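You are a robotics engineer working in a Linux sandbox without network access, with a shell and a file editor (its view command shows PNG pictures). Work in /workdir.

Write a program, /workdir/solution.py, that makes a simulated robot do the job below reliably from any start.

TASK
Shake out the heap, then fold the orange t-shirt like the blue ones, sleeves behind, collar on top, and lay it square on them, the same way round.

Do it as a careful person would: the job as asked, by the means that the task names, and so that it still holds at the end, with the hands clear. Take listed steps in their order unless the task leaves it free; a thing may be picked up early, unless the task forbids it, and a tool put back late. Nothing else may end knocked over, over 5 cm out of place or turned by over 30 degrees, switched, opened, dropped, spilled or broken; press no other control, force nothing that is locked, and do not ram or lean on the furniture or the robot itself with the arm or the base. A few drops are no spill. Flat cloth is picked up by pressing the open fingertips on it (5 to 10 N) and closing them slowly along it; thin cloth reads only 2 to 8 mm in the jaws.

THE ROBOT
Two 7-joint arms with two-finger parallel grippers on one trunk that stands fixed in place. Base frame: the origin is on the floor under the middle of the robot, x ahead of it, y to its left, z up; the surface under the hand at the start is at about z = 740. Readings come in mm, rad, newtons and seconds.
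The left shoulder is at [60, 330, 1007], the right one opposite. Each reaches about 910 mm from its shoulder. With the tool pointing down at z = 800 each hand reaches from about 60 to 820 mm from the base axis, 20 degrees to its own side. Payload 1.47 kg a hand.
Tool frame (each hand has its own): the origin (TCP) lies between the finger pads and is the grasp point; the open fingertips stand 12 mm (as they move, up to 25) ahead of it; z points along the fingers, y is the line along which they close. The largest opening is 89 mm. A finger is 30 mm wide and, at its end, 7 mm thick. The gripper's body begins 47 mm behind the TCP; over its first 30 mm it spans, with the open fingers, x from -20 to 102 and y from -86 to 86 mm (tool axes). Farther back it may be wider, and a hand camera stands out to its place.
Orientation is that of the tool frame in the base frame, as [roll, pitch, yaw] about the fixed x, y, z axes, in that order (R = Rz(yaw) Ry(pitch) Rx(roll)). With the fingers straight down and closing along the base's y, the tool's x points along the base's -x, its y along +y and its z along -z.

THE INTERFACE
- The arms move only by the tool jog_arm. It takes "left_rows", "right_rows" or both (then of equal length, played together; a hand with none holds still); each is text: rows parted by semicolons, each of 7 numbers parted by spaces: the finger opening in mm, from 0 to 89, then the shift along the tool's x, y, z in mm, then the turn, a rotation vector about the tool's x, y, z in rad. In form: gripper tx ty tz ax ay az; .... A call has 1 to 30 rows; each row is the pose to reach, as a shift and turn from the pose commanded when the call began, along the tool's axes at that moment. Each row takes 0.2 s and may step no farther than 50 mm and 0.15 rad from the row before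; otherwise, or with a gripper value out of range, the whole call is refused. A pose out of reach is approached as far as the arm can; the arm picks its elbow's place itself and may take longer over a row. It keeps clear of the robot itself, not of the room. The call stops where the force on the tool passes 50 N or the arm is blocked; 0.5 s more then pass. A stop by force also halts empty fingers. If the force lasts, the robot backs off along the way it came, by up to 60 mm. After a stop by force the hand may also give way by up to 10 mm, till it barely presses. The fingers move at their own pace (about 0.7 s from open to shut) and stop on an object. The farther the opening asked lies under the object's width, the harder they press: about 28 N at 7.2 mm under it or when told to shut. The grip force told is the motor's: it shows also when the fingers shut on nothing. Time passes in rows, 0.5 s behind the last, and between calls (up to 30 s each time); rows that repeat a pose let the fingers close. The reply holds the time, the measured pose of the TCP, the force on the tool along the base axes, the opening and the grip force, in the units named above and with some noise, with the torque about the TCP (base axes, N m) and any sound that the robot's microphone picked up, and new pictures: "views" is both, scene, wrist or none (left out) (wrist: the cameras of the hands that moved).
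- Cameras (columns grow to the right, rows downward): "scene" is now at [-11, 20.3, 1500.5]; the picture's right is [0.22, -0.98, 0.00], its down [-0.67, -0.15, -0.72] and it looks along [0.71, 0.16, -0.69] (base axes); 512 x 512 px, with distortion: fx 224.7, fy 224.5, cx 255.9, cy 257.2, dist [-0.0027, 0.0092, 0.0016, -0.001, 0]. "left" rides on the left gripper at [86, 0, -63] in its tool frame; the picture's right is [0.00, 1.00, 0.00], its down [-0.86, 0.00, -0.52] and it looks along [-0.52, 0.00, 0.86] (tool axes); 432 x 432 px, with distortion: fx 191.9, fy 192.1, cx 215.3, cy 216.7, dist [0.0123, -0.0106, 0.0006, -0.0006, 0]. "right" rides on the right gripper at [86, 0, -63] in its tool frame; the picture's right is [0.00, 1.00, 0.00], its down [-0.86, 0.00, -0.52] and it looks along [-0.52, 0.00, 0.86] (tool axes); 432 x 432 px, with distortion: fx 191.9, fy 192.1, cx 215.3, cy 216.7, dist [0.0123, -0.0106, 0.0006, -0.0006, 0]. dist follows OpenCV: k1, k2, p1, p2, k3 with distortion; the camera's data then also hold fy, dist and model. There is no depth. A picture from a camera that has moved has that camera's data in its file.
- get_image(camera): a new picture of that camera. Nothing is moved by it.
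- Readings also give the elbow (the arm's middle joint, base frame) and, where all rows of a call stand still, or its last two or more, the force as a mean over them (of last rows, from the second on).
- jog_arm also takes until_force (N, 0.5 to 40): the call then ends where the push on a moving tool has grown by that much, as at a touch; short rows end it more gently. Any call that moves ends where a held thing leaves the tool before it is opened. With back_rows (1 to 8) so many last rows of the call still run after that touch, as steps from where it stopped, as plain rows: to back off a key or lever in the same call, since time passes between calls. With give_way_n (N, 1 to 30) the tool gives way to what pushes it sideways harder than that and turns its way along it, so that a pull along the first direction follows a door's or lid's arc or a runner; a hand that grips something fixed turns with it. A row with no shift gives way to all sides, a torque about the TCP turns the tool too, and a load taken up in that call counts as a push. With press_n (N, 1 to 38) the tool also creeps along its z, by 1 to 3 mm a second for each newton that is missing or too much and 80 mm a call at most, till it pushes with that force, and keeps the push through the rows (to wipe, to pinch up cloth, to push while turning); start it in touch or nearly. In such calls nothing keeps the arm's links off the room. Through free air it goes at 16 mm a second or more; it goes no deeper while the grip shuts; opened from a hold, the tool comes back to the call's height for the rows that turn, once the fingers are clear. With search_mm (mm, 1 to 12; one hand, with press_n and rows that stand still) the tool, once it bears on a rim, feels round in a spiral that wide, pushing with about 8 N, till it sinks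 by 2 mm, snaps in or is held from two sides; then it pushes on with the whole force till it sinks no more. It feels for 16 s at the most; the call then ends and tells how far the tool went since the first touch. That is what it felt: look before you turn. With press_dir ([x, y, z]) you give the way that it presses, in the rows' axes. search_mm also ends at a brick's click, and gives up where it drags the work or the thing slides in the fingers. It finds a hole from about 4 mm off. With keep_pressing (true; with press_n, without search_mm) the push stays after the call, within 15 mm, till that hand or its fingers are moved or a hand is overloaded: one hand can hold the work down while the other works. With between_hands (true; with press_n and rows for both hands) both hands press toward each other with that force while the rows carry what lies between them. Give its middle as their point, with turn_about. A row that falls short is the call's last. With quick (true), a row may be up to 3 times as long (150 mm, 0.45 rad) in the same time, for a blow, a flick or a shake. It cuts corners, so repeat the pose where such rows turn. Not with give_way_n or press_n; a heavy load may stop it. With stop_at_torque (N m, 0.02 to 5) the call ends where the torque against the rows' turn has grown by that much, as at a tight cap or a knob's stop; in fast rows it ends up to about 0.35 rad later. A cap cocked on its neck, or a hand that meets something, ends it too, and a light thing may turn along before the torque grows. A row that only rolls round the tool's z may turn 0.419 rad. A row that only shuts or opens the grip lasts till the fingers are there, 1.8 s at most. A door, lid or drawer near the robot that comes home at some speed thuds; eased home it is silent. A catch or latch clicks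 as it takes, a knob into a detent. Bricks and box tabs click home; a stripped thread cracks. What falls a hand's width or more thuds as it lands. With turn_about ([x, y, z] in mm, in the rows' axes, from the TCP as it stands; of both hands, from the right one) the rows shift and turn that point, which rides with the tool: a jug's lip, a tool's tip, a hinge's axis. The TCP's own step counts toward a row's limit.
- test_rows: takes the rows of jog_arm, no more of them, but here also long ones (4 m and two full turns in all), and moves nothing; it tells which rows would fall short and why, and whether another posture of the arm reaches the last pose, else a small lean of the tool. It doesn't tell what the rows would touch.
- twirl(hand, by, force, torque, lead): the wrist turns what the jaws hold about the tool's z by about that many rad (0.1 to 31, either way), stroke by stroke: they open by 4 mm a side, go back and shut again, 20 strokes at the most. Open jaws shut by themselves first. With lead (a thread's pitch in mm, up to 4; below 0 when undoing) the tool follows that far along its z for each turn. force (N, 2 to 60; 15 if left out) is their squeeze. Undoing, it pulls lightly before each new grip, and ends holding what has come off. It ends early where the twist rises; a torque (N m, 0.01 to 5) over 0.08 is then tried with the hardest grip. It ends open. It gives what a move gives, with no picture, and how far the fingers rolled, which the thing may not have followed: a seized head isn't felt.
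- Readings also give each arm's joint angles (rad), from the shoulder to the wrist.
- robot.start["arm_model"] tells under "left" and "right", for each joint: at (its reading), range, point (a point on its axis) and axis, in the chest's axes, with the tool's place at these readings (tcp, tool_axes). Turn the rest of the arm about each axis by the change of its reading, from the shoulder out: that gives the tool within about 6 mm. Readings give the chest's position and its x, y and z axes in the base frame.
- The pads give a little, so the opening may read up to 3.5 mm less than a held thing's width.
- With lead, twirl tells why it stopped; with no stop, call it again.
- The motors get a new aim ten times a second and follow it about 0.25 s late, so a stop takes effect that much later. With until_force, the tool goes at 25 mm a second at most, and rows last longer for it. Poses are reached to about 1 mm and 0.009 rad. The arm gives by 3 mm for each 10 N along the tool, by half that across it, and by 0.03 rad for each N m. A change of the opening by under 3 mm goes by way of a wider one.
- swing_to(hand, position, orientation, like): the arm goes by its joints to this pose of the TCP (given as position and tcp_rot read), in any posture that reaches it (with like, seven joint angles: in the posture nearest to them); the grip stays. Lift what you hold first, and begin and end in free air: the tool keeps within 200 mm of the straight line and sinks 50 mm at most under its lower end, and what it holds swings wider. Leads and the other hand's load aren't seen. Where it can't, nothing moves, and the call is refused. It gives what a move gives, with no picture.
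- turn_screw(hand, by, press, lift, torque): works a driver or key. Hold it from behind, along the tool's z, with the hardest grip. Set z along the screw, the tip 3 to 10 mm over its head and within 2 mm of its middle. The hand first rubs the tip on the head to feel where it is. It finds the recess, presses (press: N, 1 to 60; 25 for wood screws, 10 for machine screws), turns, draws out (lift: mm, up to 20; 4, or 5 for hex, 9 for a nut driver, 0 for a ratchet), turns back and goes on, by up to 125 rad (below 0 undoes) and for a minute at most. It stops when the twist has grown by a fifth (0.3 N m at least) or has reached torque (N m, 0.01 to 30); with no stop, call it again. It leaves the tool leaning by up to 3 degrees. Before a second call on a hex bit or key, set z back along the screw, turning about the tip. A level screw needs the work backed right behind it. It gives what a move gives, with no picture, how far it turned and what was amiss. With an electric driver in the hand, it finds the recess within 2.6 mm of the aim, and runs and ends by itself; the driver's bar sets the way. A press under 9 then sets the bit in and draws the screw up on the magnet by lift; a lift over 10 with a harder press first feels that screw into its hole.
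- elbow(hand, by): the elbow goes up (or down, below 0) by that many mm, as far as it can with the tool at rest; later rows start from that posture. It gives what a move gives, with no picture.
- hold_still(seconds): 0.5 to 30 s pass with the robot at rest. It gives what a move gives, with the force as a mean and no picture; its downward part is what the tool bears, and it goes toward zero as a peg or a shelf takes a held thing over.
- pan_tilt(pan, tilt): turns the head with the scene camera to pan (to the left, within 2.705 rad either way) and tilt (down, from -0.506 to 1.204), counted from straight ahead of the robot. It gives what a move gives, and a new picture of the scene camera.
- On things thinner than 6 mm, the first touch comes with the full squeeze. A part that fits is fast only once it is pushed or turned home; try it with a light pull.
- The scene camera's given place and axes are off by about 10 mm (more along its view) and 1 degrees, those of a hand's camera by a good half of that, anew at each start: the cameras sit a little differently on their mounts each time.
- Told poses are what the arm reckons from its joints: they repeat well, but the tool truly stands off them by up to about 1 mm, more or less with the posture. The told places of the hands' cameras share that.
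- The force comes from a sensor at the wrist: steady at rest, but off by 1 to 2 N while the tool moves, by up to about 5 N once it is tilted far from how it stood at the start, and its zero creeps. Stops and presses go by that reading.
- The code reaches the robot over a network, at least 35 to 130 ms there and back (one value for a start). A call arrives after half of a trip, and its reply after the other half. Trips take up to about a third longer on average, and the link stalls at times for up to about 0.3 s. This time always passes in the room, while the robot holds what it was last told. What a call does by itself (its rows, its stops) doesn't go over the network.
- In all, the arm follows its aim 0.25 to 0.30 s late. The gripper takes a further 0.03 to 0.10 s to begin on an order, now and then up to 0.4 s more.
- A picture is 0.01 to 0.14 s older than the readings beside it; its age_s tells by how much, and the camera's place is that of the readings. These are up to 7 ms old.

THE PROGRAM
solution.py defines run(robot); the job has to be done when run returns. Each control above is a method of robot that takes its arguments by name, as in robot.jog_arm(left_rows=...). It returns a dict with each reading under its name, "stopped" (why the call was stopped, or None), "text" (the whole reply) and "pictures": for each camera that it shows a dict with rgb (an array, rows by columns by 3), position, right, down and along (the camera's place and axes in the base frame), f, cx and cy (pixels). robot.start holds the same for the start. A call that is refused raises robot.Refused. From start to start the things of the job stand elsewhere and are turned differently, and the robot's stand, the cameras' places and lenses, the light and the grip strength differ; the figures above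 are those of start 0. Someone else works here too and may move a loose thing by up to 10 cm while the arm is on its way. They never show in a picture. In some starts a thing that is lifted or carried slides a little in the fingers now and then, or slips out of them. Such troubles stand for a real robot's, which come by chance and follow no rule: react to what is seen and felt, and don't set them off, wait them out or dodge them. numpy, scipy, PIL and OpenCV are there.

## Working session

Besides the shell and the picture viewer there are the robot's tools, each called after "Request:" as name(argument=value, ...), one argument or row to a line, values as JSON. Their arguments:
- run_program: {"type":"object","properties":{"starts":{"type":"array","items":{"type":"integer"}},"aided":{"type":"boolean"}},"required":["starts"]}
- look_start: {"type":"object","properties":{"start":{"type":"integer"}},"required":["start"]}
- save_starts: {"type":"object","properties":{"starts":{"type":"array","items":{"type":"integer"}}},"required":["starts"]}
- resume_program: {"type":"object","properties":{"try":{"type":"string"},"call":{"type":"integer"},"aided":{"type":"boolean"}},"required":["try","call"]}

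Start 0 reads:
time_s: 0.0
left_position: [418.4, 197.2, 1082.7]
left_tcp_rot: [3.141, 0.002, 3.141]
left_ft_force: [0.0, 0.0, 0.0]
left_ft_torque: [0.0, 0.0, 0.0]
left_width: 88.9
left_gripper_force: 0.0
left_joint angles: [1.115, -0.415, -0.606, 2.033, -0.234, 1.457, -2.564]
left_elbow: [51.9, 414.1, 1293.1]
right_position: [585.2, -273.3, 1007.9]
right_tcp_rot: [-3.141, 0.0, -3.141]
right_ft_force: [0.0, 0.0, 0.0]
right_ft_torque: [0.0, 0.0, 0.0]
right_width: 88.9
right_gripper_force: 0.0
right_joint angles: [-1.018, 0.66, 1.499, 1.672, -0.665, 1.447, -2.581]
right_elbow: [201.0, -458.0, 1236.1]
chest position: [-0.1, -0.0, 1007.0]
chest axes: [[1.0, 0.0004, 0.0], [-0.0004, 1.0, 0.0], [0.0, 0.0, 1.0]]
head pan, tilt: [0.22, 0.763]
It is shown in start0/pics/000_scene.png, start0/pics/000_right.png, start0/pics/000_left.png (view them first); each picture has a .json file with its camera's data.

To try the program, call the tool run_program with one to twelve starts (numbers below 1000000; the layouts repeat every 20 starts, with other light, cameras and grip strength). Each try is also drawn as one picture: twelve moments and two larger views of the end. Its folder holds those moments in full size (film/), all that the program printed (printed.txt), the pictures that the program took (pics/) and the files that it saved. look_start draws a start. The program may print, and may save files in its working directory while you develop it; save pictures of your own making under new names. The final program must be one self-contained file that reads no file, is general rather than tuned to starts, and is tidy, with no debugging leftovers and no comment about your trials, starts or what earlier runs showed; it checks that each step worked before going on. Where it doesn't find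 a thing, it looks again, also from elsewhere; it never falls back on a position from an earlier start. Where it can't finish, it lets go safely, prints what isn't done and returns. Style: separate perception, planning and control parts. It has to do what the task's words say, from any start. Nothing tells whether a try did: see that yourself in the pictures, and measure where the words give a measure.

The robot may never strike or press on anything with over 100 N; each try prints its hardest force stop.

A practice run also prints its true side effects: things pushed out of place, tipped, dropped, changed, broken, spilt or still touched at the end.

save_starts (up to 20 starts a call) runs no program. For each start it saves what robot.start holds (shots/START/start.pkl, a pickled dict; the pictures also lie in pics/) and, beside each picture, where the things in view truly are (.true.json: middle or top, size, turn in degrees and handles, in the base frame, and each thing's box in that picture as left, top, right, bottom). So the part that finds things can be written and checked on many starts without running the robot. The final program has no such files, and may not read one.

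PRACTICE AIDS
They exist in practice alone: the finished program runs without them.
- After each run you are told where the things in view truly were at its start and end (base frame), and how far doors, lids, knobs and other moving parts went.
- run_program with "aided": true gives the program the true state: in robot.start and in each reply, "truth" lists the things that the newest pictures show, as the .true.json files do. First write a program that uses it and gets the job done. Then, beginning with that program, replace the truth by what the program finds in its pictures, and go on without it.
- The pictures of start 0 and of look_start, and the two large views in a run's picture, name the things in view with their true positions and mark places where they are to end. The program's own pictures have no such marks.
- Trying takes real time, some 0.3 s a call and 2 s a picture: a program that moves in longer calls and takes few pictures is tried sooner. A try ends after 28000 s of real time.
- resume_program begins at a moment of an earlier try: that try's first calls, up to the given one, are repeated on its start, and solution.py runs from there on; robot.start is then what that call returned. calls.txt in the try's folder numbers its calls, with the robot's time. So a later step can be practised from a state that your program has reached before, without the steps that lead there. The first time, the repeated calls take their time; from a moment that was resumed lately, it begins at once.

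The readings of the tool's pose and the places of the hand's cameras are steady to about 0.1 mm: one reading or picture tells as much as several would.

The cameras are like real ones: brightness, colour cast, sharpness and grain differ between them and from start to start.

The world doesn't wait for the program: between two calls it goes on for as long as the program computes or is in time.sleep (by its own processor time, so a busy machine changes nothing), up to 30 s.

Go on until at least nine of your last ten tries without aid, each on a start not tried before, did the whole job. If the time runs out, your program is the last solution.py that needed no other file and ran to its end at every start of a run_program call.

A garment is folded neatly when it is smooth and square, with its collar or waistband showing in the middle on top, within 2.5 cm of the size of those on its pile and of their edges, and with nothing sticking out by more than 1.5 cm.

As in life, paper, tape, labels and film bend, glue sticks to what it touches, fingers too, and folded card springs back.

```bash
cd /workdir; ls -laR . | head -60; nproc; free -g; python3 -c "import sys, numpy, scipy, cv2, PIL; print(sys.version, numpy.__version__, scipy.__version__, cv2.__version__, PIL.__version__)"; pip list 2>/dev/null | head -80
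```

```text
.:
total 16
drwxr-xr-x  4 agent agent 4096 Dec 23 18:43 .
drwxr-xr-x 22 root  root  4096 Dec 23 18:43 ..
drwxr-xr-x  2 agent agent 4096 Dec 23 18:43 pics
drwxr-xr-x  3 agent agent 4096 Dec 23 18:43 start0

./pics:
total 8
drwxr-xr-x 2 agent agent 4096 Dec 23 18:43 .
drwxr-xr-x 4 agent agent 4096 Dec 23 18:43 ..

./start0:
total 12
drwxr-xr-x 3 agent agent 4096 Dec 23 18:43 .
drwxr-xr-x 4 agent agent 4096 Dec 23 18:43 ..
drwxr-xr-x 2 agent agent 4096 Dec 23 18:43 pics

./start0/pics:
total 744
drwxr-xr-x 2 agent agent   4096 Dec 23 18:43 .
drwxr-xr-x 3 agent agent   4096 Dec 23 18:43 ..
-rw-r--r-- 1 agent agent    273 Jan  1  1970 000_left.json
-rw-r--r-- 1 agent agent 213786 Jan  1  1970 000_left.png
-rw-r--r-- 1 agent agent    275 Jan  1  1970 000_right.json
-rw-r--r-- 1 agent agent 243217 Jan  1  1970 000_right.png
-rw-r--r-- 1 agent agent    273 Jan  1  1970 000_scene.json
-rw-r--r-- 1 agent agent 275883 Jan  1  1970 000_scene.png
2
               total        used        free      shared  buff/cache   available
Mem:               3           0           3           0           0           3
Swap:              0           0           0
3.13.15 (main, Aug  5 2026, 12:25:43) [GCC 15.3.0] 2.3.5 1.16.1 4.12.0 12.3.0
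```

View /workdir/start0/pics/000_scene.png

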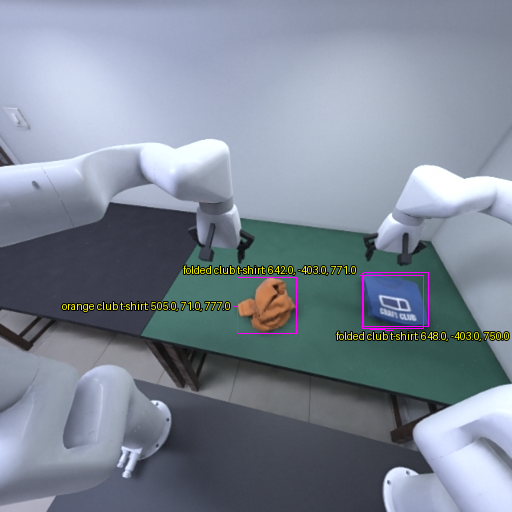

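View /workdir/start0/pics/000_right.png

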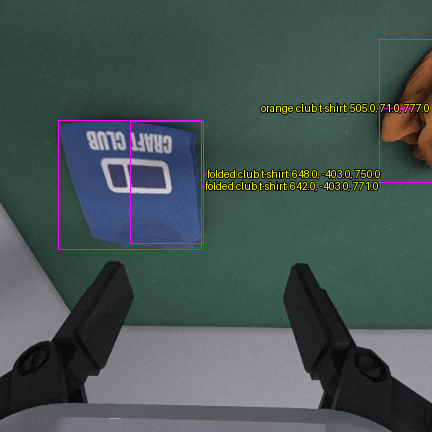

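View /workdir/start0/pics/000_left.png

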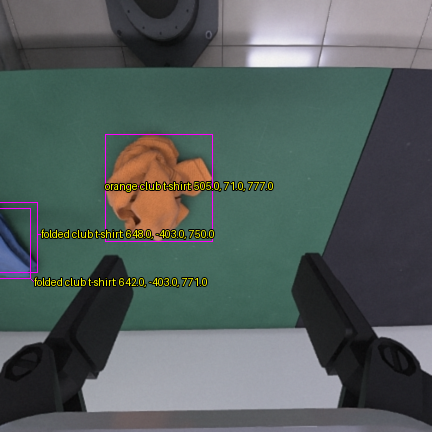

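Request:
save_starts(
  starts=[0,1,2,3,4,5,6,7,8,9,10,11,12,13,14,15,16,17,18,19],
)

```text
shots/0: start.pkl, pics/000_scene.true.json, pics/000_right.true.json, pics/000_left.true.json
shots/1: start.pkl, pics/000_scene.true.json, pics/000_right.true.json, pics/000_left.true.json
shots/2: start.pkl, pics/000_scene.true.json, pics/000_right.true.json, pics/000_left.true.json
shots/3: start.pkl, pics/000_scene.true.json, pics/000_right.true.json, pics/000_left.true.json
shots/4: start.pkl, pics/000_scene.true.json, pics/000_right.true.json, pics/000_left.true.json
shots/5: start.pkl, pics/000_scene.true.json, pics/000_right.true.json, pics/000_left.true.json
shots/6: start.pkl, pics/000_scene.true.json, pics/000_right.true.json, pics/000_left.true.json
shots/7: start.pkl, pics/000_scene.true.json, pics/000_right.true.json, pics/000_left.true.json
shots/8: start.pkl, pics/000_scene.true.json, pics/000_right.true.json, pics/000_left.true.json
shots/9: start.pkl, pics/000_scene.true.json, pics/000_right.true.json, pics/000_left.true.json
shots/10: start.pkl, pics/000_scene.true.json, pics/000_right.true.json, pics/000_left.true.json
shots/11: start.pkl, pics/000_scene.true.json, pics/000_right.true.json, pics/000_left.true.json
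shots/12: start.pkl, pics/000_scene.true.json, pics/000_right.true.json, pics/000_left.true.json
shots/13: start.pkl, pics/000_scene.true.json, pics/000_right.true.json, pics/000_left.true.json
shots/14: start.pkl, pics/000_scene.true.json, pics/000_right.true.json, pics/000_left.true.json
shots/15: start.pkl, pics/000_scene.true.json, pics/000_right.true.json, pics/000_left.true.json
shots/16: start.pkl, pics/000_scene.true.json, pics/000_right.true.json, pics/000_left.true.json
shots/17: start.pkl, pics/000_scene.true.json, pics/000_right.true.json, pics/000_left.true.json
shots/18: start.pkl, pics/000_scene.true.json, pics/000_right.true.json, pics/000_left.true.json
shots/19: start.pkl, pics/000_scene.true.json, pics/000_right.true.json, pics/000_left.true.json
```

```bash
cd /workdir; cat start0/pics/*.json; which gcc g++ cc clang; python3 -c "
import pkgutil
print([m.name for m in pkgutil.iter_modules() if not m.name.startswith('_')][:400])"
```

```text
{"position": [332.6, 198.2, 1146.6], "right": [0.0007, 1.0, -0.0015], "down": [0.8549, 0.0002, 0.5188], "along": [0.5188, -0.0017, -0.8549], "f": 191.9, "cx": 215.3, "cy": 216.7, "fy": 192.1, "dist": [0.0123, -0.0106, 0.0006, -0.0006, 0], "model": "radial", "age_s": 0.109}{"position": [498.7, -273.6, 1070.9], "right": [0.0009, 1.0, -0.0013], "down": [0.8553, -0.0001, 0.5181], "along": [0.5181, -0.0016, -0.8553], "f": 191.9, "cx": 215.3, "cy": 216.7, "fy": 192.1, "dist": [0.0123, -0.0106, 0.0006, -0.0006, 0], "model": "radial", "age_s": 0.113}{"position": [-11.0, 20.3, 1500.5], "right": [0.2182, -0.9759, 0.0], "down": [-0.6737, -0.1507, -0.7235], "along": [0.7061, 0.1579, -0.6903], "f": 224.7, "cx": 255.9, "cy": 257.2, "fy": 224.5, "dist": [-0.0027, 0.0092, 0.0016, -0.001, 0], "model": "radial", "age_s": 0.129}['cv2',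 'robot_link', 'abc', 'antigravity', 'argparse', 'ast', 'asyncio', 'base64', 'bdb', 'bisect', 'bz2', 'cProfile', 'calendar', 'cmd', 'code', 'codecs', 'codeop', 'collections', 'colorsys', 'compileall', 'concurrent', 'configparser', 'contextlib', 'contextvars', 'copy', 'copyreg', 'csv', 'ctypes', 'curses', 'dataclasses', 'datetime', 'dbm', 'decimal', 'difflib', 'dis', 'doctest', 'email', 'encodings', 'ensurepip', 'enum', 'filecmp', 'fileinput', 'fnmatch', 'fractions', 'ftplib', 'functools', 'genericpath', 'getopt', 'getpass', 'gettext', 'glob', 'graphlib', 'gzip', 'hashlib', 'heapq', 'hmac', 'html', 'http', 'idlelib', 'imaplib', 'importlib', 'inspect', 'io', 'ipaddress', 'json', 'keyword', 'linecache', 'locale', 'logging', 'lzma', 'mailbox', 'mimetypes', 'modulefinder', 'multiprocessing', 'netrc', 'ntpath', 'nturl2path', 'numbers', 'opcode', 'operator', 'optparse', 'os', 'pathlib', 'pdb', 'pickle', 'pickletools', 'pkgutil', 'platform', 'plistlib', 'poplib', 'posixpath', 'pprint', 'profile', 'pstats', 'pty', 'py_compile', 'pyclbr', 'pydoc', 'pydoc_data', 'queue', 'quopri', 'random', 're', 'reprlib', 'rlcompleter', 'runpy', 'sched', 'secrets', 'selectors', 'shelve', 'shlex', 'shutil', 'signal', 'site', 'smtplib', 'socket', 'socketserver', 'sqlite3', 'sre_compile', 'sre_constants', 'sre_parse', 'ssl', 'stat', 'statistics', 'string', 'stringprep', 'struct', 'subprocess', 'symtable', 'sysconfig', 'tabnanny', 'tarfile', 'tempfile', 'test', 'textwrap', 'this', 'threading', 'timeit', 'tkinter', 'token', 'tokenize', 'tomllib', 'trace', 'traceback', 'tracemalloc', 'tty', 'turtle', 'turtledemo', 'types', 'typing', 'unittest', 'urllib', 'uuid', 'venv', 'warnings', 'wave', 'weakref', 'webbrowser', 'wsgiref', 'xml', 'xmlrpc', 'zipapp', 'zipfile', 'zipimport', 'zoneinfo', 'array', 'binascii',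 'cmath', 'fcntl', 'grp', 'math', 'mmap', 'pyexpat', 'readline', 'resource', 'select', 'syslog', 'termios', 'unicodedata', 'xxlimited', 'xxlimited_35', 'xxsubtype', 'zlib', 'OpenGL', 'PIL', 'absl', 'etils', 'fsspec', 'glfw', 'importlib_resources', 'mujoco', 'numpy', 'scipy', 'typing_extensions', 'zipp']which: no gcc in (/usr/local/sbin:/usr/local/bin:/usr/sbin:/usr/bin:/sbin:/bin)
which: no g++ in (/usr/local/sbin:/usr/local/bin:/usr/sbin:/usr/bin:/sbin:/bin)
which: no cc in (/usr/local/sbin:/usr/local/bin:/usr/sbin:/usr/bin:/sbin:/bin)
which: no clang in (/usr/local/sbin:/usr/local/bin:/usr/sbin:/usr/bin:/sbin:/bin)
```

```bash
cd /workdir; cat shots/0/pics/000_scene.true.json; echo; cat shots/0/pics/000_right.true.json; echo; python3 -c "
import pickle
d=pickle.load(open('shots/0/start.pkl','rb'))
for k,v in d.items():
    if k=='pictures':
        for c,p in v.items(): print(c,{a:(b.shape if hasattr(b,'shape') else b) for a,b in p.items()})
    else: print(k,v)
"
python3 - <<'E'
import cv2, numpy as np
for part in range(2):
    ims=[cv2.imread(f'/workdir/shots/{i}/pics/000_scene.png') for i in range(part*10,part*10+10)]
    ims+= [np.zeros_like(ims[0])]*2
    rows=[np.hstack(ims[r*4:r*4+4]) for r in range(3)]
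    cv2.imwrite(f'/workdir/pics/all{part}.png',np.vstack(rows))
E
```

```text
{"time_s": 0.0, "things": [{"name": "orange club t-shirt", "centre": [505.0, 71.0, 777.0], "corners": [[398.0, 69.0, 743.0], [525.0, -28.0, 754.0], [599.0, 85.0, 802.0], [484.0, 195.0, 751.0]], "top_z": 859.0, "own_corners": [[517.0, 3.0, 742.0], [487.0, 48.0, 742.0], [495.0, 181.0, 741.0], [568.0, 57.0, 745.0]], "lies_open": 0.16, "neck": [512.0, 107.0, 797.0], "box": [237, 277, 296, 333]}, {"name": "folded club t-shirt", "centre": [642.0, -403.0, 771.0], "size": [215.0, 244.0, 21.0], "yaw": -92.0, "tilt": 0, "foot_top_z": [761.0, 781.0], "box": [363, 272, 428, 326]}, {"name": "folded club t-shirt", "centre": [648.0, -403.0, 750.0], "size": [215.0, 244.0, 21.0], "yaw": -93.0, "tilt": 0, "foot_top_z": [738.0, 762.0], "box": [362, 275, 423, 328]}]}
{"time_s": 0.0, "things": [{"name": "orange club t-shirt", "centre": [505.0, 71.0, 777.0], "corners": [[398.0, 69.0, 743.0], [525.0, -28.0, 754.0], [599.0, 85.0, 802.0], [484.0, 195.0, 751.0]], "top_z": 859.0, "own_corners": [[517.0, 3.0, 742.0], [487.0, 48.0, 742.0], [495.0, 181.0, 741.0], [568.0, 57.0, 745.0]], "lies_open": 0.16, "neck": [512.0, 107.0, 797.0], "box": [379, 39, 445, 182]}, {"name": "folded club t-shirt", "centre": [642.0, -403.0, 771.0], "size": [215.0, 244.0, 21.0], "yaw": -92.0, "tilt": 0, "foot_top_z": [761.0, 781.0], "box": [58, 120, 201, 249]}, {"name": "folded club t-shirt", "centre": [648.0, -403.0, 750.0], "size": [215.0, 244.0, 21.0], "yaw": -93.0, "tilt": 0, "foot_top_z": [738.0, 762.0], "box": [130, 121, 203, 243]}]}
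stopped None
text time_s: 0.0
left_position: [418.4, 197.2, 1082.7]
left_tcp_rot: [3.141, 0.002, 3.141]
left_ft_force: [0.0, 0.0, 0.0]
left_ft_torque: [0.0, 0.0, 0.0]
left_width: 88.9
left_gripper_force: 0.0
left_joint angles: [1.115, -0.415, -0.606, 2.033, -0.234, 1.457, -2.564]
left_elbow: [51.9, 414.1, 1293.1]
right_position: [585.2, -273.3, 1007.9]
right_tcp_rot: [-3.141, 0.0, -3.141]
right_ft_force: [0.0, 0.0, 0.0]
right_ft_torque: [0.0, 0.0, 0.0]
right_width: 88.9
right_gripper_force: 0.0
right_joint angles: [-1.018, 0.66, 1.499, 1.672, -0.665, 1.447, -2.581]
right_elbow: [201.0, -458.0, 1236.1]
chest position: [-0.1, -0.0, 1007.0]
chest axes: [[1.0, 0.0004, 0.0], [-0.0004, 1.0, 0.0], [0.0, 0.0, 1.0]]
head pan, tilt: [0.22, 0.763]
time_s 0.0
left_position [418.4, 197.2, 1082.7]
left_tcp_rot [3.141, 0.002, 3.141]
left_ft_force [0.0, 0.0, 0.0]
left_ft_torque [0.0, 0.0, 0.0]
left_width 88.9
left_gripper_force 0.0
left_joint angles [1.115, -0.415, -0.606, 2.033, -0.234, 1.457, -2.564]
left_elbow [51.9, 414.1, 1293.1]
right_position [585.2, -273.3, 1007.9]
right_tcp_rot [-3.141, 0.0, -3.141]
right_ft_force [0.0, 0.0, 0.0]
right_ft_torque [0.0, 0.0, 0.0]
right_width 88.9
right_gripper_force 0.0
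right_joint angles [-1.018, 0.66, 1.499, 1.672, -0.665, 1.447, -2.581]
right_elbow [201.0, -458.0, 1236.1]
chest position [-0.1, -0.0, 1007.0]
chest axes [[1.0, 0.0004, 0.0], [-0.0004, 1.0, 0.0], [0.0, 0.0, 1.0]]
head pan, tilt [0.22, 0.763]
scene {'position': (3,), 'right': (3,), 'down': (3,), 'along': (3,), 'f': 224.7, 'cx': 255.9, 'cy': 257.2, 'fy': 224.5, 'dist': (5,), 'model': 'radial', 'age_s': 0.129, 'rgb': (512, 512, 3)}
right {'position': (3,), 'right': (3,), 'down': (3,), 'along': (3,), 'f': 191.9, 'cx': 215.3, 'cy': 216.7, 'fy': 192.1, 'dist': (5,), 'model': 'radial', 'age_s': 0.113, 'rgb': (432, 432, 3)}
left {'position': (3,), 'right': (3,), 'down': (3,), 'along': (3,), 'f': 191.9, 'cx': 215.3, 'cy': 216.7, 'fy': 192.1, 'dist': (5,), 'model': 'radial', 'age_s': 0.109, 'rgb': (432, 432, 3)}
arm_model {'left': {'at': [1.11561, -0.41469, -0.60598, 2.03244, -0.23335, 1.45752, -2.56476], 'range': [[-3.05433, 3.05433], [-2.02458, 2.05949], [-3.05433, 3.05433], [-0.05236, 3.15905], [-3.05433, 3.05433], [-1.65806, 3.10669], [-3.05433, 3.05433]], 'point': [[60.0, 330.0, 0.0], [60.0, 330.0, 0.0], [8.1, 436.0, 268.2], [52.3, 413.7, 285.5], [354.4, 238.5, 322.4], [354.4, 238.5, 322.4], [418.3, 197.0, 225.6]], 'axis': [[0.0, 0.0, -1.0], [0.8982, 0.4396, 0.0], [0.1772, -0.3619, -0.9152], [0.5091, 0.8296, -0.2295], [-0.833, 0.542, 0.1112], [0.5454, 0.8382, 0.0003], [-0.0018, 0.0008, 1.0]], 'slides': [False, False, False, False, False, False, False], 'tcp': [418.6, 196.9, 75.8], 'tool_axes': [[-1.0, -0.0001, -0.0018], [-0.0001, 1.0, -0.0008], [0.0018, -0.0008, -1.0]]}, 'right': {'at': [-1.01665, 0.65973, 1.49924, 1.67203, -0.66462, 1.4467, -2.58152], 'range': [[-3.05433, 3.05433], [-2.02458, 2.05949], [-3.05433, 3.05433], [-0.05236, 3.15905], [-3.05433, 3.05433], [-1.65806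, 3.10669], [-3.05433, 3.05433]], 'point': [[60.0, -330.0, 0.0], [60.0, -330.0, 0.0], [154.5, -482.7, 231.5], [200.6, -457.7, 229.2], [520.3, -313.6, 247.5], [520.3, -313.6, 247.5], [584.8, -273.3, 150.6]], 'axis': [[0.0, 0.0, 1.0], [0.8504, 0.5262, 0.0], [0.3225, -0.5212, 0.7902], [-0.3539, 0.7078, 0.6113], [0.8408, 0.527, -0.1234], [-0.5312, 0.8473, -0.0009], [0.0008, -0.0006, -1.0]], 'slides': [False, False, False, False, False, False, False], 'tcp': [584.9, -273.4, 0.8], 'tool_axes': [[-1.0, 0.0, -0.0008], [0.0, 1.0, -0.0006], [0.0008, -0.0006, -1.0]]}}
```

View /workdir/pics/all0.png

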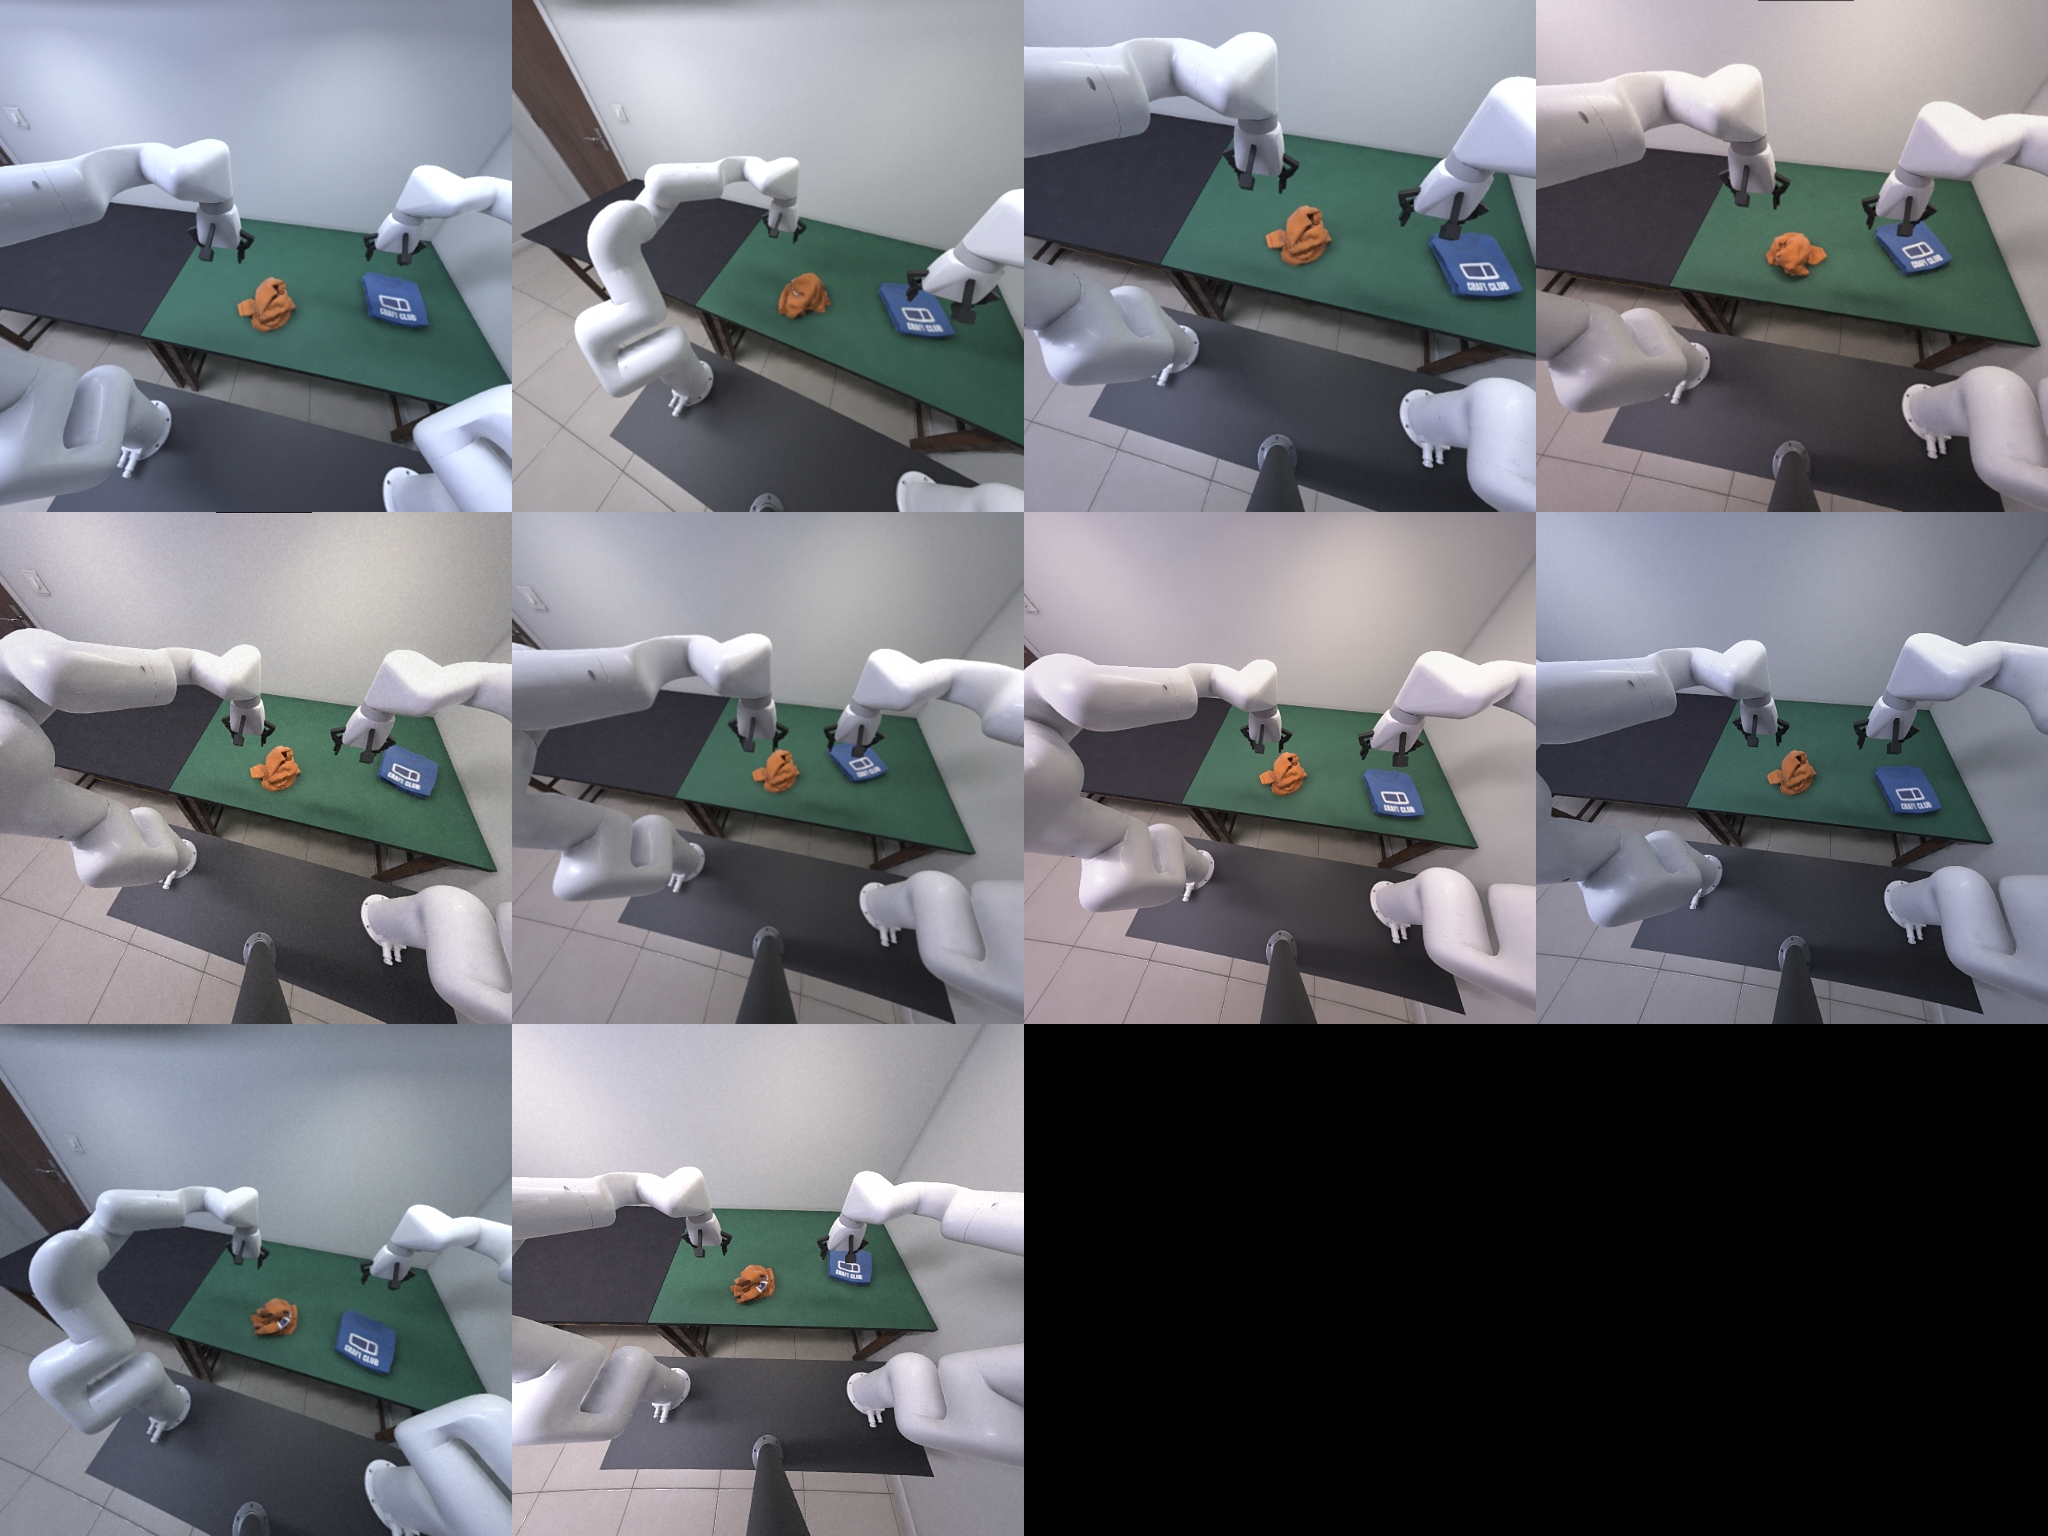

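View /workdir/pics/all1.png

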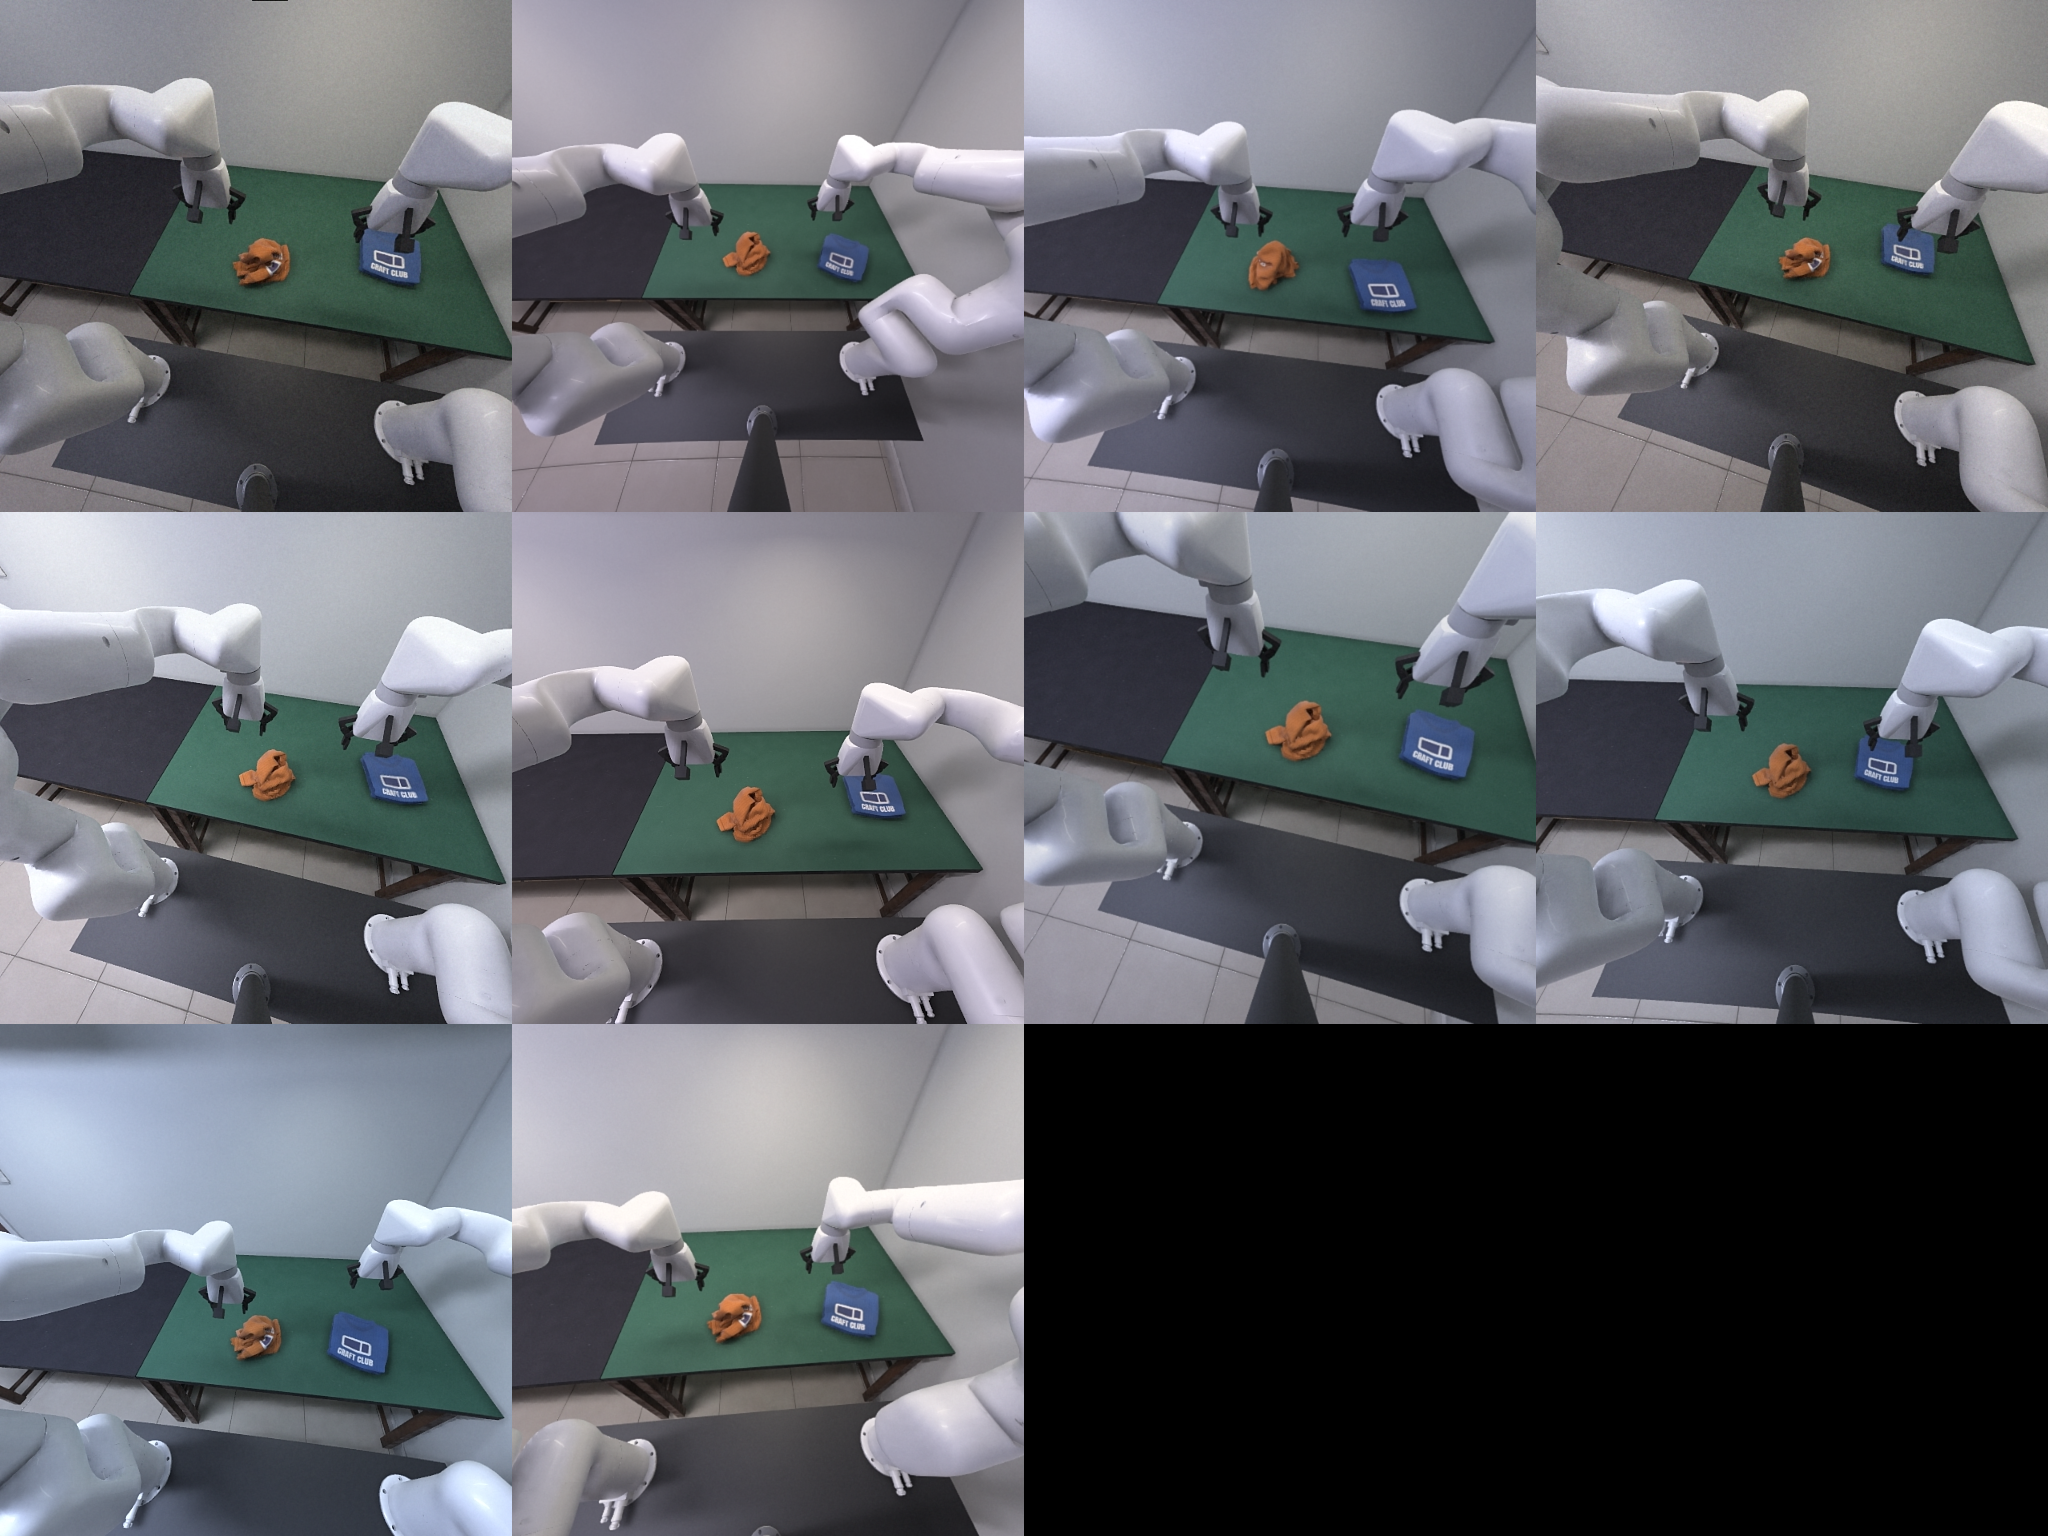

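```bash
cd /workdir; python3 - <<'E'
import json,pickle
for i in range(20):
    t=json.load(open(f'shots/{i}/pics/000_scene.true.json'))['things']
    d=pickle.load(open(f'shots/{i}/start.pkl','rb'))
    s=f'{i}: '
    for x in t:
        if 'orange' in x['name']: s+=f"O c{x['centre']} top{x['top_z']} open{x['lies_open']} "
        else: s+=f"| {x['name'][:6]} {x['centre']} {x['size']} {x['yaw']} "
    print(s)
    p=d['pictures']
    print('     ',d['left_position'],d['right_position'],d['head pan, tilt'],p['scene']['position'],p['scene']['f'],p['left']['f'],p['right']['f'],p['left']['rgb'].shape, d['left_joint angles'], d['right_joint angles'])
E
cat > /workdir/topview.py <<'E'
import numpy as np, cv2
def project(cam,P):
    P=np.asarray(P,float)-np.asarray(cam['position'])
    x=P@np.asarray(cam['right']);y=P@np.asarray(cam['down']);z=P@np.asarray(cam['along'])
    z=np.maximum(z,1e-3)
    x=x/z;y=y/z
    k1,k2,p1,p2,k3=cam.get('dist',[0]*5)
    r2=np.minimum(x*x+y*y,4);s=1+k1*r2+k2*r2*r2+k3*r2**3
    xd=x*s+2*p1*x*y+p2*(r2+2*x*x);yd=y*s+p1*(r2+2*y*y)+2*p2*x*y
    return np.stack([cam['f']*xd+cam['cx'],cam.get('fy',cam['f'])*yd+cam['cy']],-1)
def topview(cam,z=740,x0=150,x1=1150,y0=-900,y1=800,s=2.0):
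    xs=np.arange(x1,x0,-s);ys=np.arange(y1,y0,-s)
    X,Y=np.meshgrid(xs,ys,indexing='ij')
    uv=project(cam,np.stack([X,Y,np.full_like(X,z)],-1)).astype(np.float32)
    return cv2.remap(cam['rgb'],uv[...,0],uv[...,1],cv2.INTER_CUBIC)
def grid(im,x1=1150,y1=800,s=2.0,step=100):
    im=im.copy()
    for x in range(0,x1,step):
        r=int((x1-x)/s)
        if r<im.shape[0]:
            cv2.line(im,(0,r),(8,r),(255,255,0),1);cv2.putText(im,str(x),(10,r+4),0,0.35,(255,255,0),1)
    for y in range(-1000,y1,step):
        c=int((y1-y)/s)
        cv2.line(im,(c,0),(c,8),(255,255,0),1);cv2.putText(im,str(y),(c-12,20),0,0.35,(255,255,0),1)
    return im
E
python3 - <<'E'
import pickle,cv2,numpy as np
from topview import *
ims=[]
for i in [0,1,9,11,15,19]:
    d=pickle.load(open(f'/workdir/shots/{i}/start.pkl','rb'))
    ims.append(grid(topview(d['pictures']['scene'])))
cv2.imwrite('/workdir/pics/tv.png',np.vstack([np.hstack(ims[i:i+2]) for i in (0,2,4)])[...,::-1])
E
```

```text
0: O c[505.0, 71.0, 777.0] top859.0 open0.16 | folded [642.0, -403.0, 771.0] [215.0, 244.0, 21.0] -92.0 | folded [648.0, -403.0, 750.0] [215.0, 244.0, 21.0] -93.0 
      [418.4, 197.2, 1082.7] [585.2, -273.3, 1007.9] [0.22, 0.763] [ -11.    20.3 1500.5] 224.7 191.9 191.9 (432, 432, 3) [1.115, -0.415, -0.606, 2.033, -0.234, 1.457, -2.564] [-1.018, 0.66, 1.499, 1.672, -0.665, 1.447, -2.581]
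1: O c[504.0, 93.0, 775.0] top868.0 open0.17 | folded [623.0, -328.0, 771.0] [215.0, 244.0, 21.0] -70.0 | folded [630.0, -321.0, 750.0] [215.0, 244.0, 21.0] -72.0 
      [570.6, 225.0, 994.5] [402.9, -227.0, 1062.9] [0.401, 0.78] [ -17.    36.  1498.8] 208.6 191.9 191.9 (432, 432, 3) [2.183, -0.663, -1.627, 1.731, -0.674, 1.41, -2.473] [1.344, -0.646, -0.77, 2.143, -0.433, 1.499, -2.424]
2: O c[505.0, 71.0, 777.0] top859.0 open0.16 | folded [542.0, -481.0, 771.0] [215.0, 244.0, 21.0] -73.0 | folded [549.0, -471.0, 750.0] [215.0, 244.0, 21.0] -75.0 
      [427.8, 175.2, 1046.0] [412.2, -210.0, 1032.7] [0.246, 1.011] [ -27.3   18.7 1479.3] 263.7 191.9 191.9 (432, 432, 3) [0.688, -0.279, -0.251, 2.091, -0.072, 1.325, -2.679] [1.393, -0.599, -0.834, 2.19, -0.438, 1.398, -2.407]
3: O c[485.0, 95.0, 777.0] top859.0 open0.16 | folded [610.0, -345.0, 771.0] [215.0, 244.0, 21.0] -62.0 | folded [615.0, -340.0, 750.0] [215.0, 244.0, 21.0] -63.0 
      [425.6, 181.6, 1062.6] [432.6, -164.3, 1026.5] [0.175, 0.932] [ -20.5   14.3 1485.5] 240.8 191.9 191.9 (432, 432, 3) [0.681, -0.297, -0.251, 2.059, -0.075, 1.37, -2.688] [1.445, -0.403, -0.876, 2.108, -0.318, 1.311, -2.449]
4: O c[505.0, 71.0, 777.0] top859.0 open0.16 
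      [429.1, 173.5, 997.5] [435.8, -156.5, 1015.5] [0.248, 0.944] [ -22.7   20.1 1484.5] 201.4 191.9 191.9 (432, 432, 3) [0.677, -0.257, -0.251, 2.211, -0.068, 1.18, -2.681] [1.45, -0.361, -0.888, 2.117, -0.291, 1.271, -2.457]
5: O c[505.0, 71.0, 777.0] top859.0 open0.16 | folded [654.0, -297.0, 771.0] [215.0, 244.0, 21.0] -59.0 | folded [659.0, -292.0, 750.0] [215.0, 244.0, 21.0] -60.0 
      [372.1, 122.6, 1071.6] [437.7, -150.4, 1037.8] [0.183, 0.92] [ -19.8   15.2 1486.5] 190.0 191.9 191.9 (432, 432, 3) [1.063, -0.386, -0.387, 2.091, -0.145, 1.412, -2.416] [1.454, -0.342, -0.873, 2.046, -0.269, 1.33, -2.466]
6: O c[505.0, 71.0, 777.0] top859.0 open0.16 | folded [484.0, -407.0, 771.0] [215.0, 244.0, 21.0] -84.0 | folded [494.0, -401.0, 750.0] [215.0, 244.0, 21.0] -86.0 
      [441.7, 136.5, 1005.2] [404.5, -223.8, 1060.2] [0.162, 0.915] [ -19.1   13.6 1487. ] 191.7 191.9 191.9 (432, 432, 3) [0.967, -0.18, -0.463, 2.103, -0.087, 1.203, -2.601] [1.351, -0.637, -0.778, 2.145, -0.431, 1.487, -2.423]
7: O c[505.0, 71.0, 777.0] top859.0 open0.16 | folded [485.0, -415.0, 771.0] [215.0, 244.0, 21.0] -78.0 | folded [493.0, -405.0, 750.0] [215.0, 244.0, 21.0] -80.0 
      [432.7, 165.3, 1036.5] [424.1, -186.5, 1065.1] [0.136, 0.922] [ -19.3   11.2 1486.4] 196.7 191.9 191.9 (432, 432, 3) [0.693, -0.25, -0.244, 2.094, -0.063, 1.29, -2.669] [1.438, -0.496, -0.838, 2.049, -0.365, 1.449, -2.428]
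8: O c[486.0, 73.0, 775.0] top868.0 open0.17 | folded [496.0, -298.0, 771.0] [215.0, 244.0, 21.0] -104.0 | folded [503.0, -303.0, 750.0] [215.0, 244.0, 21.0] -105.0 
      [552.8, 223.9, 990.9] [592.9, -265.6, 986.8] [0.288, 0.778] [ -13.5   26.3 1499. ] 197.1 191.9 191.9 (432, 432, 3) [2.1, -0.553, -1.618, 1.822, -0.571, 1.332, -2.515] [-0.967, 0.702, 1.463, 1.677, -0.707, 1.419, -2.552]
9: O c[486.0, 73.0, 775.0] top868.0 open0.17 | folded [629.0, -395.0, 771.0] [215.0, 244.0, 21.0] -104.0 | folded [635.0, -400.0, 750.0] [215.0, 244.0, 21.0] -106.0 
      [484.4, 225.0, 974.6] [468.3, -235.1, 983.2] [0.031, 0.944] [ -20.1    2.6 1484.5] 194.6 191.9 191.9 (432, 432, 3) [1.649, -0.435, -1.25, 2.121, -0.443, 1.203, -2.541] [1.342, -0.354, -1.004, 2.175, -0.319, 1.183, -2.648]
10: O c[486.0, 73.0, 775.0] top868.0 open0.17 | folded [606.0, -380.0, 771.0] [215.0, 244.0, 21.0] -100.0 | folded [612.0, -387.0, 750.0] [215.0, 244.0, 21.0] -101.0 
      [415.6, 203.5, 1041.3] [414.2, -206.4, 1034.7] [0.176, 0.941] [ -21.2   14.4 1484.8] 237.2 191.9 191.9 (432, 432, 3) [0.668, -0.36, -0.276, 2.171, -0.099, 1.318, -2.707] [1.4, -0.586, -0.836, 2.178, -0.431, 1.398, -2.409]
11: O c[505.0, 71.0, 777.0] top859.0 open0.16 | folded [499.0, -374.0, 771.0] [215.0, 244.0, 21.0] -114.0 | folded [505.0, -372.0, 750.0] [215.0, 244.0, 21.0] -115.0 
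      [412.7, 209.6, 1020.3] [540.7, -240.9, 973.8] [-0.007, 0.949] [-2.0500e+01 -6.0000e-01  1.4841e+03] 189.4 191.9 191.9 (432, 432, 3) [0.66, -0.372, -0.284, 2.241, -0.108, 1.26, -2.714] [-1.155, 0.459, 1.532, 1.929, -0.489, 1.234, -2.595]
12: O c[504.0, 93.0, 775.0] top868.0 open0.17 | folded [468.0, -341.0, 771.0] [215.0, 244.0, 21.0] -84.0 | folded [478.0, -334.0, 750.0] [215.0, 244.0, 21.0] -85.0 
      [434.0, 160.2, 1030.2] [427.1, -177.3, 1066.6] [0.136, 0.918] [ -19.    11.4 1486.8] 213.4 191.9 191.9 (432, 432, 3) [0.693, -0.236, -0.241, 2.098, -0.058, 1.272, -2.665] [1.456, -0.466, -0.848, 2.026, -0.347, 1.443, -2.433]
13: O c[486.0, 73.0, 775.0] top868.0 open0.17 | folded [654.0, -325.0, 771.0] [215.0, 244.0, 21.0] -93.0 | folded [660.0, -326.0, 750.0] [215.0, 244.0, 21.0] -95.0 
      [442.7, 136.1, 1045.4] [410.0, -214.7, 1068.6] [0.239, 0.942] [ -22.4   19.4 1484.6] 214.0 191.9 191.9 (432, 432, 3) [0.834, -0.18, -0.333, 1.998, -0.061, 1.314, -2.618] [1.375, -0.595, -0.787, 2.098, -0.41, 1.497, -2.426]
14: O c[505.0, 71.0, 777.0] top859.0 open0.16 | folded [619.0, -405.0, 771.0] [215.0, 244.0, 21.0] -84.0 | folded [628.0, -399.0, 750.0] [215.0, 244.0, 21.0] -85.0 
      [437.9, 150.4, 1058.8] [430.5, -169.4, 1067.4] [0.225, 0.939] [ -21.9   18.4 1485. ] 223.9 191.9 191.9 (432, 432, 3) [0.703, -0.213, -0.232, 1.997, -0.049, 1.353, -2.653] [1.473, -0.438, -0.862, 2.007, -0.328, 1.436, -2.436]
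15: O c[505.0, 71.0, 777.0] top859.0 open0.16 | folded [605.0, -436.0, 771.0] [215.0, 244.0, 21.0] -96.0 | folded [611.0, -441.0, 750.0] [215.0, 244.0, 21.0] -97.0 
      [426.3, 179.2, 1070.1] [443.4, -241.7, 1005.6] [-0.01, 0.778] [-9.700e+00 -1.000e+00  1.499e+03] 229.0 191.9 191.9 (432, 432, 3) [0.681, -0.291, -0.248, 2.033, -0.072, 1.389, -2.686] [1.56, -0.707, -1.047, 2.178, -0.607, 1.401, -2.384]
16: O c[505.0, 71.0, 777.0] top859.0 open0.16 | folded [565.0, -374.0, 771.0] [215.0, 244.0, 21.0] -102.0 | folded [571.0, -380.0, 750.0] [215.0, 244.0, 21.0] -103.0 
      [413.0, 208.5, 1081.3] [423.9, -185.9, 1073.7] [0.23, 1.065] [ -31.1   16.6 1475.2] 255.2 191.9 191.9 (432, 432, 3) [0.932, -0.407, -0.478, 2.061, -0.185, 1.452, -2.63] [1.438, -0.492, -0.829, 2.025, -0.358, 1.471, -2.433]
17: O c[505.0, 71.0, 777.0] top859.0 open0.16 | folded [575.0, -312.0, 771.0] [215.0, 244.0, 21.0] -105.0 | folded [581.0, -317.0, 750.0] [215.0, 244.0, 21.0] -106.0 
      [414.9, 205.7, 1082.3] [406.9, -220.5, 1035.0] [0.066, 0.935] [ -19.6    5.4 1485.3] 232.2 191.9 191.9 (432, 432, 3) [0.935, -0.4, -0.478, 2.054, -0.182, 1.449, -2.628] [1.365, -0.635, -0.815, 2.206, -0.452, 1.419, -2.409]
18: O c[486.0, 73.0, 775.0] top868.0 open0.17 | folded [510.0, -322.0, 771.0] [215.0, 244.0, 21.0] -110.0 | folded [517.0, -323.0, 750.0] [215.0, 244.0, 21.0] -111.0 
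      [435.4, 154.6, 993.6] [576.6, -301.6, 998.9] [0.117, 0.745] [  -8.4   11.  1502.1] 206.5 191.9 191.9 (432, 432, 3) [0.688, -0.204, -0.232, 2.176, -0.052, 1.168, -2.662] [2.016, -0.74, -1.548, 1.73, -0.745, 1.468, -2.573]
19: O c[486.0, 73.0, 775.0] top868.0 open0.17 | folded [500.0, -377.0, 771.0] [215.0, 244.0, 21.0] -113.0 | folded [506.0, -376.0, 750.0] [215.0, 244.0, 21.0] -115.0 
      [462.1, 209.2, 973.4] [510.7, -230.1, 976.4] [-0.08, 0.813] [ -12.    -7.2 1495.8] 221.1 191.9 191.9 (432, 432, 3) [1.452, -0.361, -1.051, 2.19, -0.342, 1.159, -2.569] [0.155, -0.031, 0.061, 2.049, 0.002, 1.124, -2.925]
```

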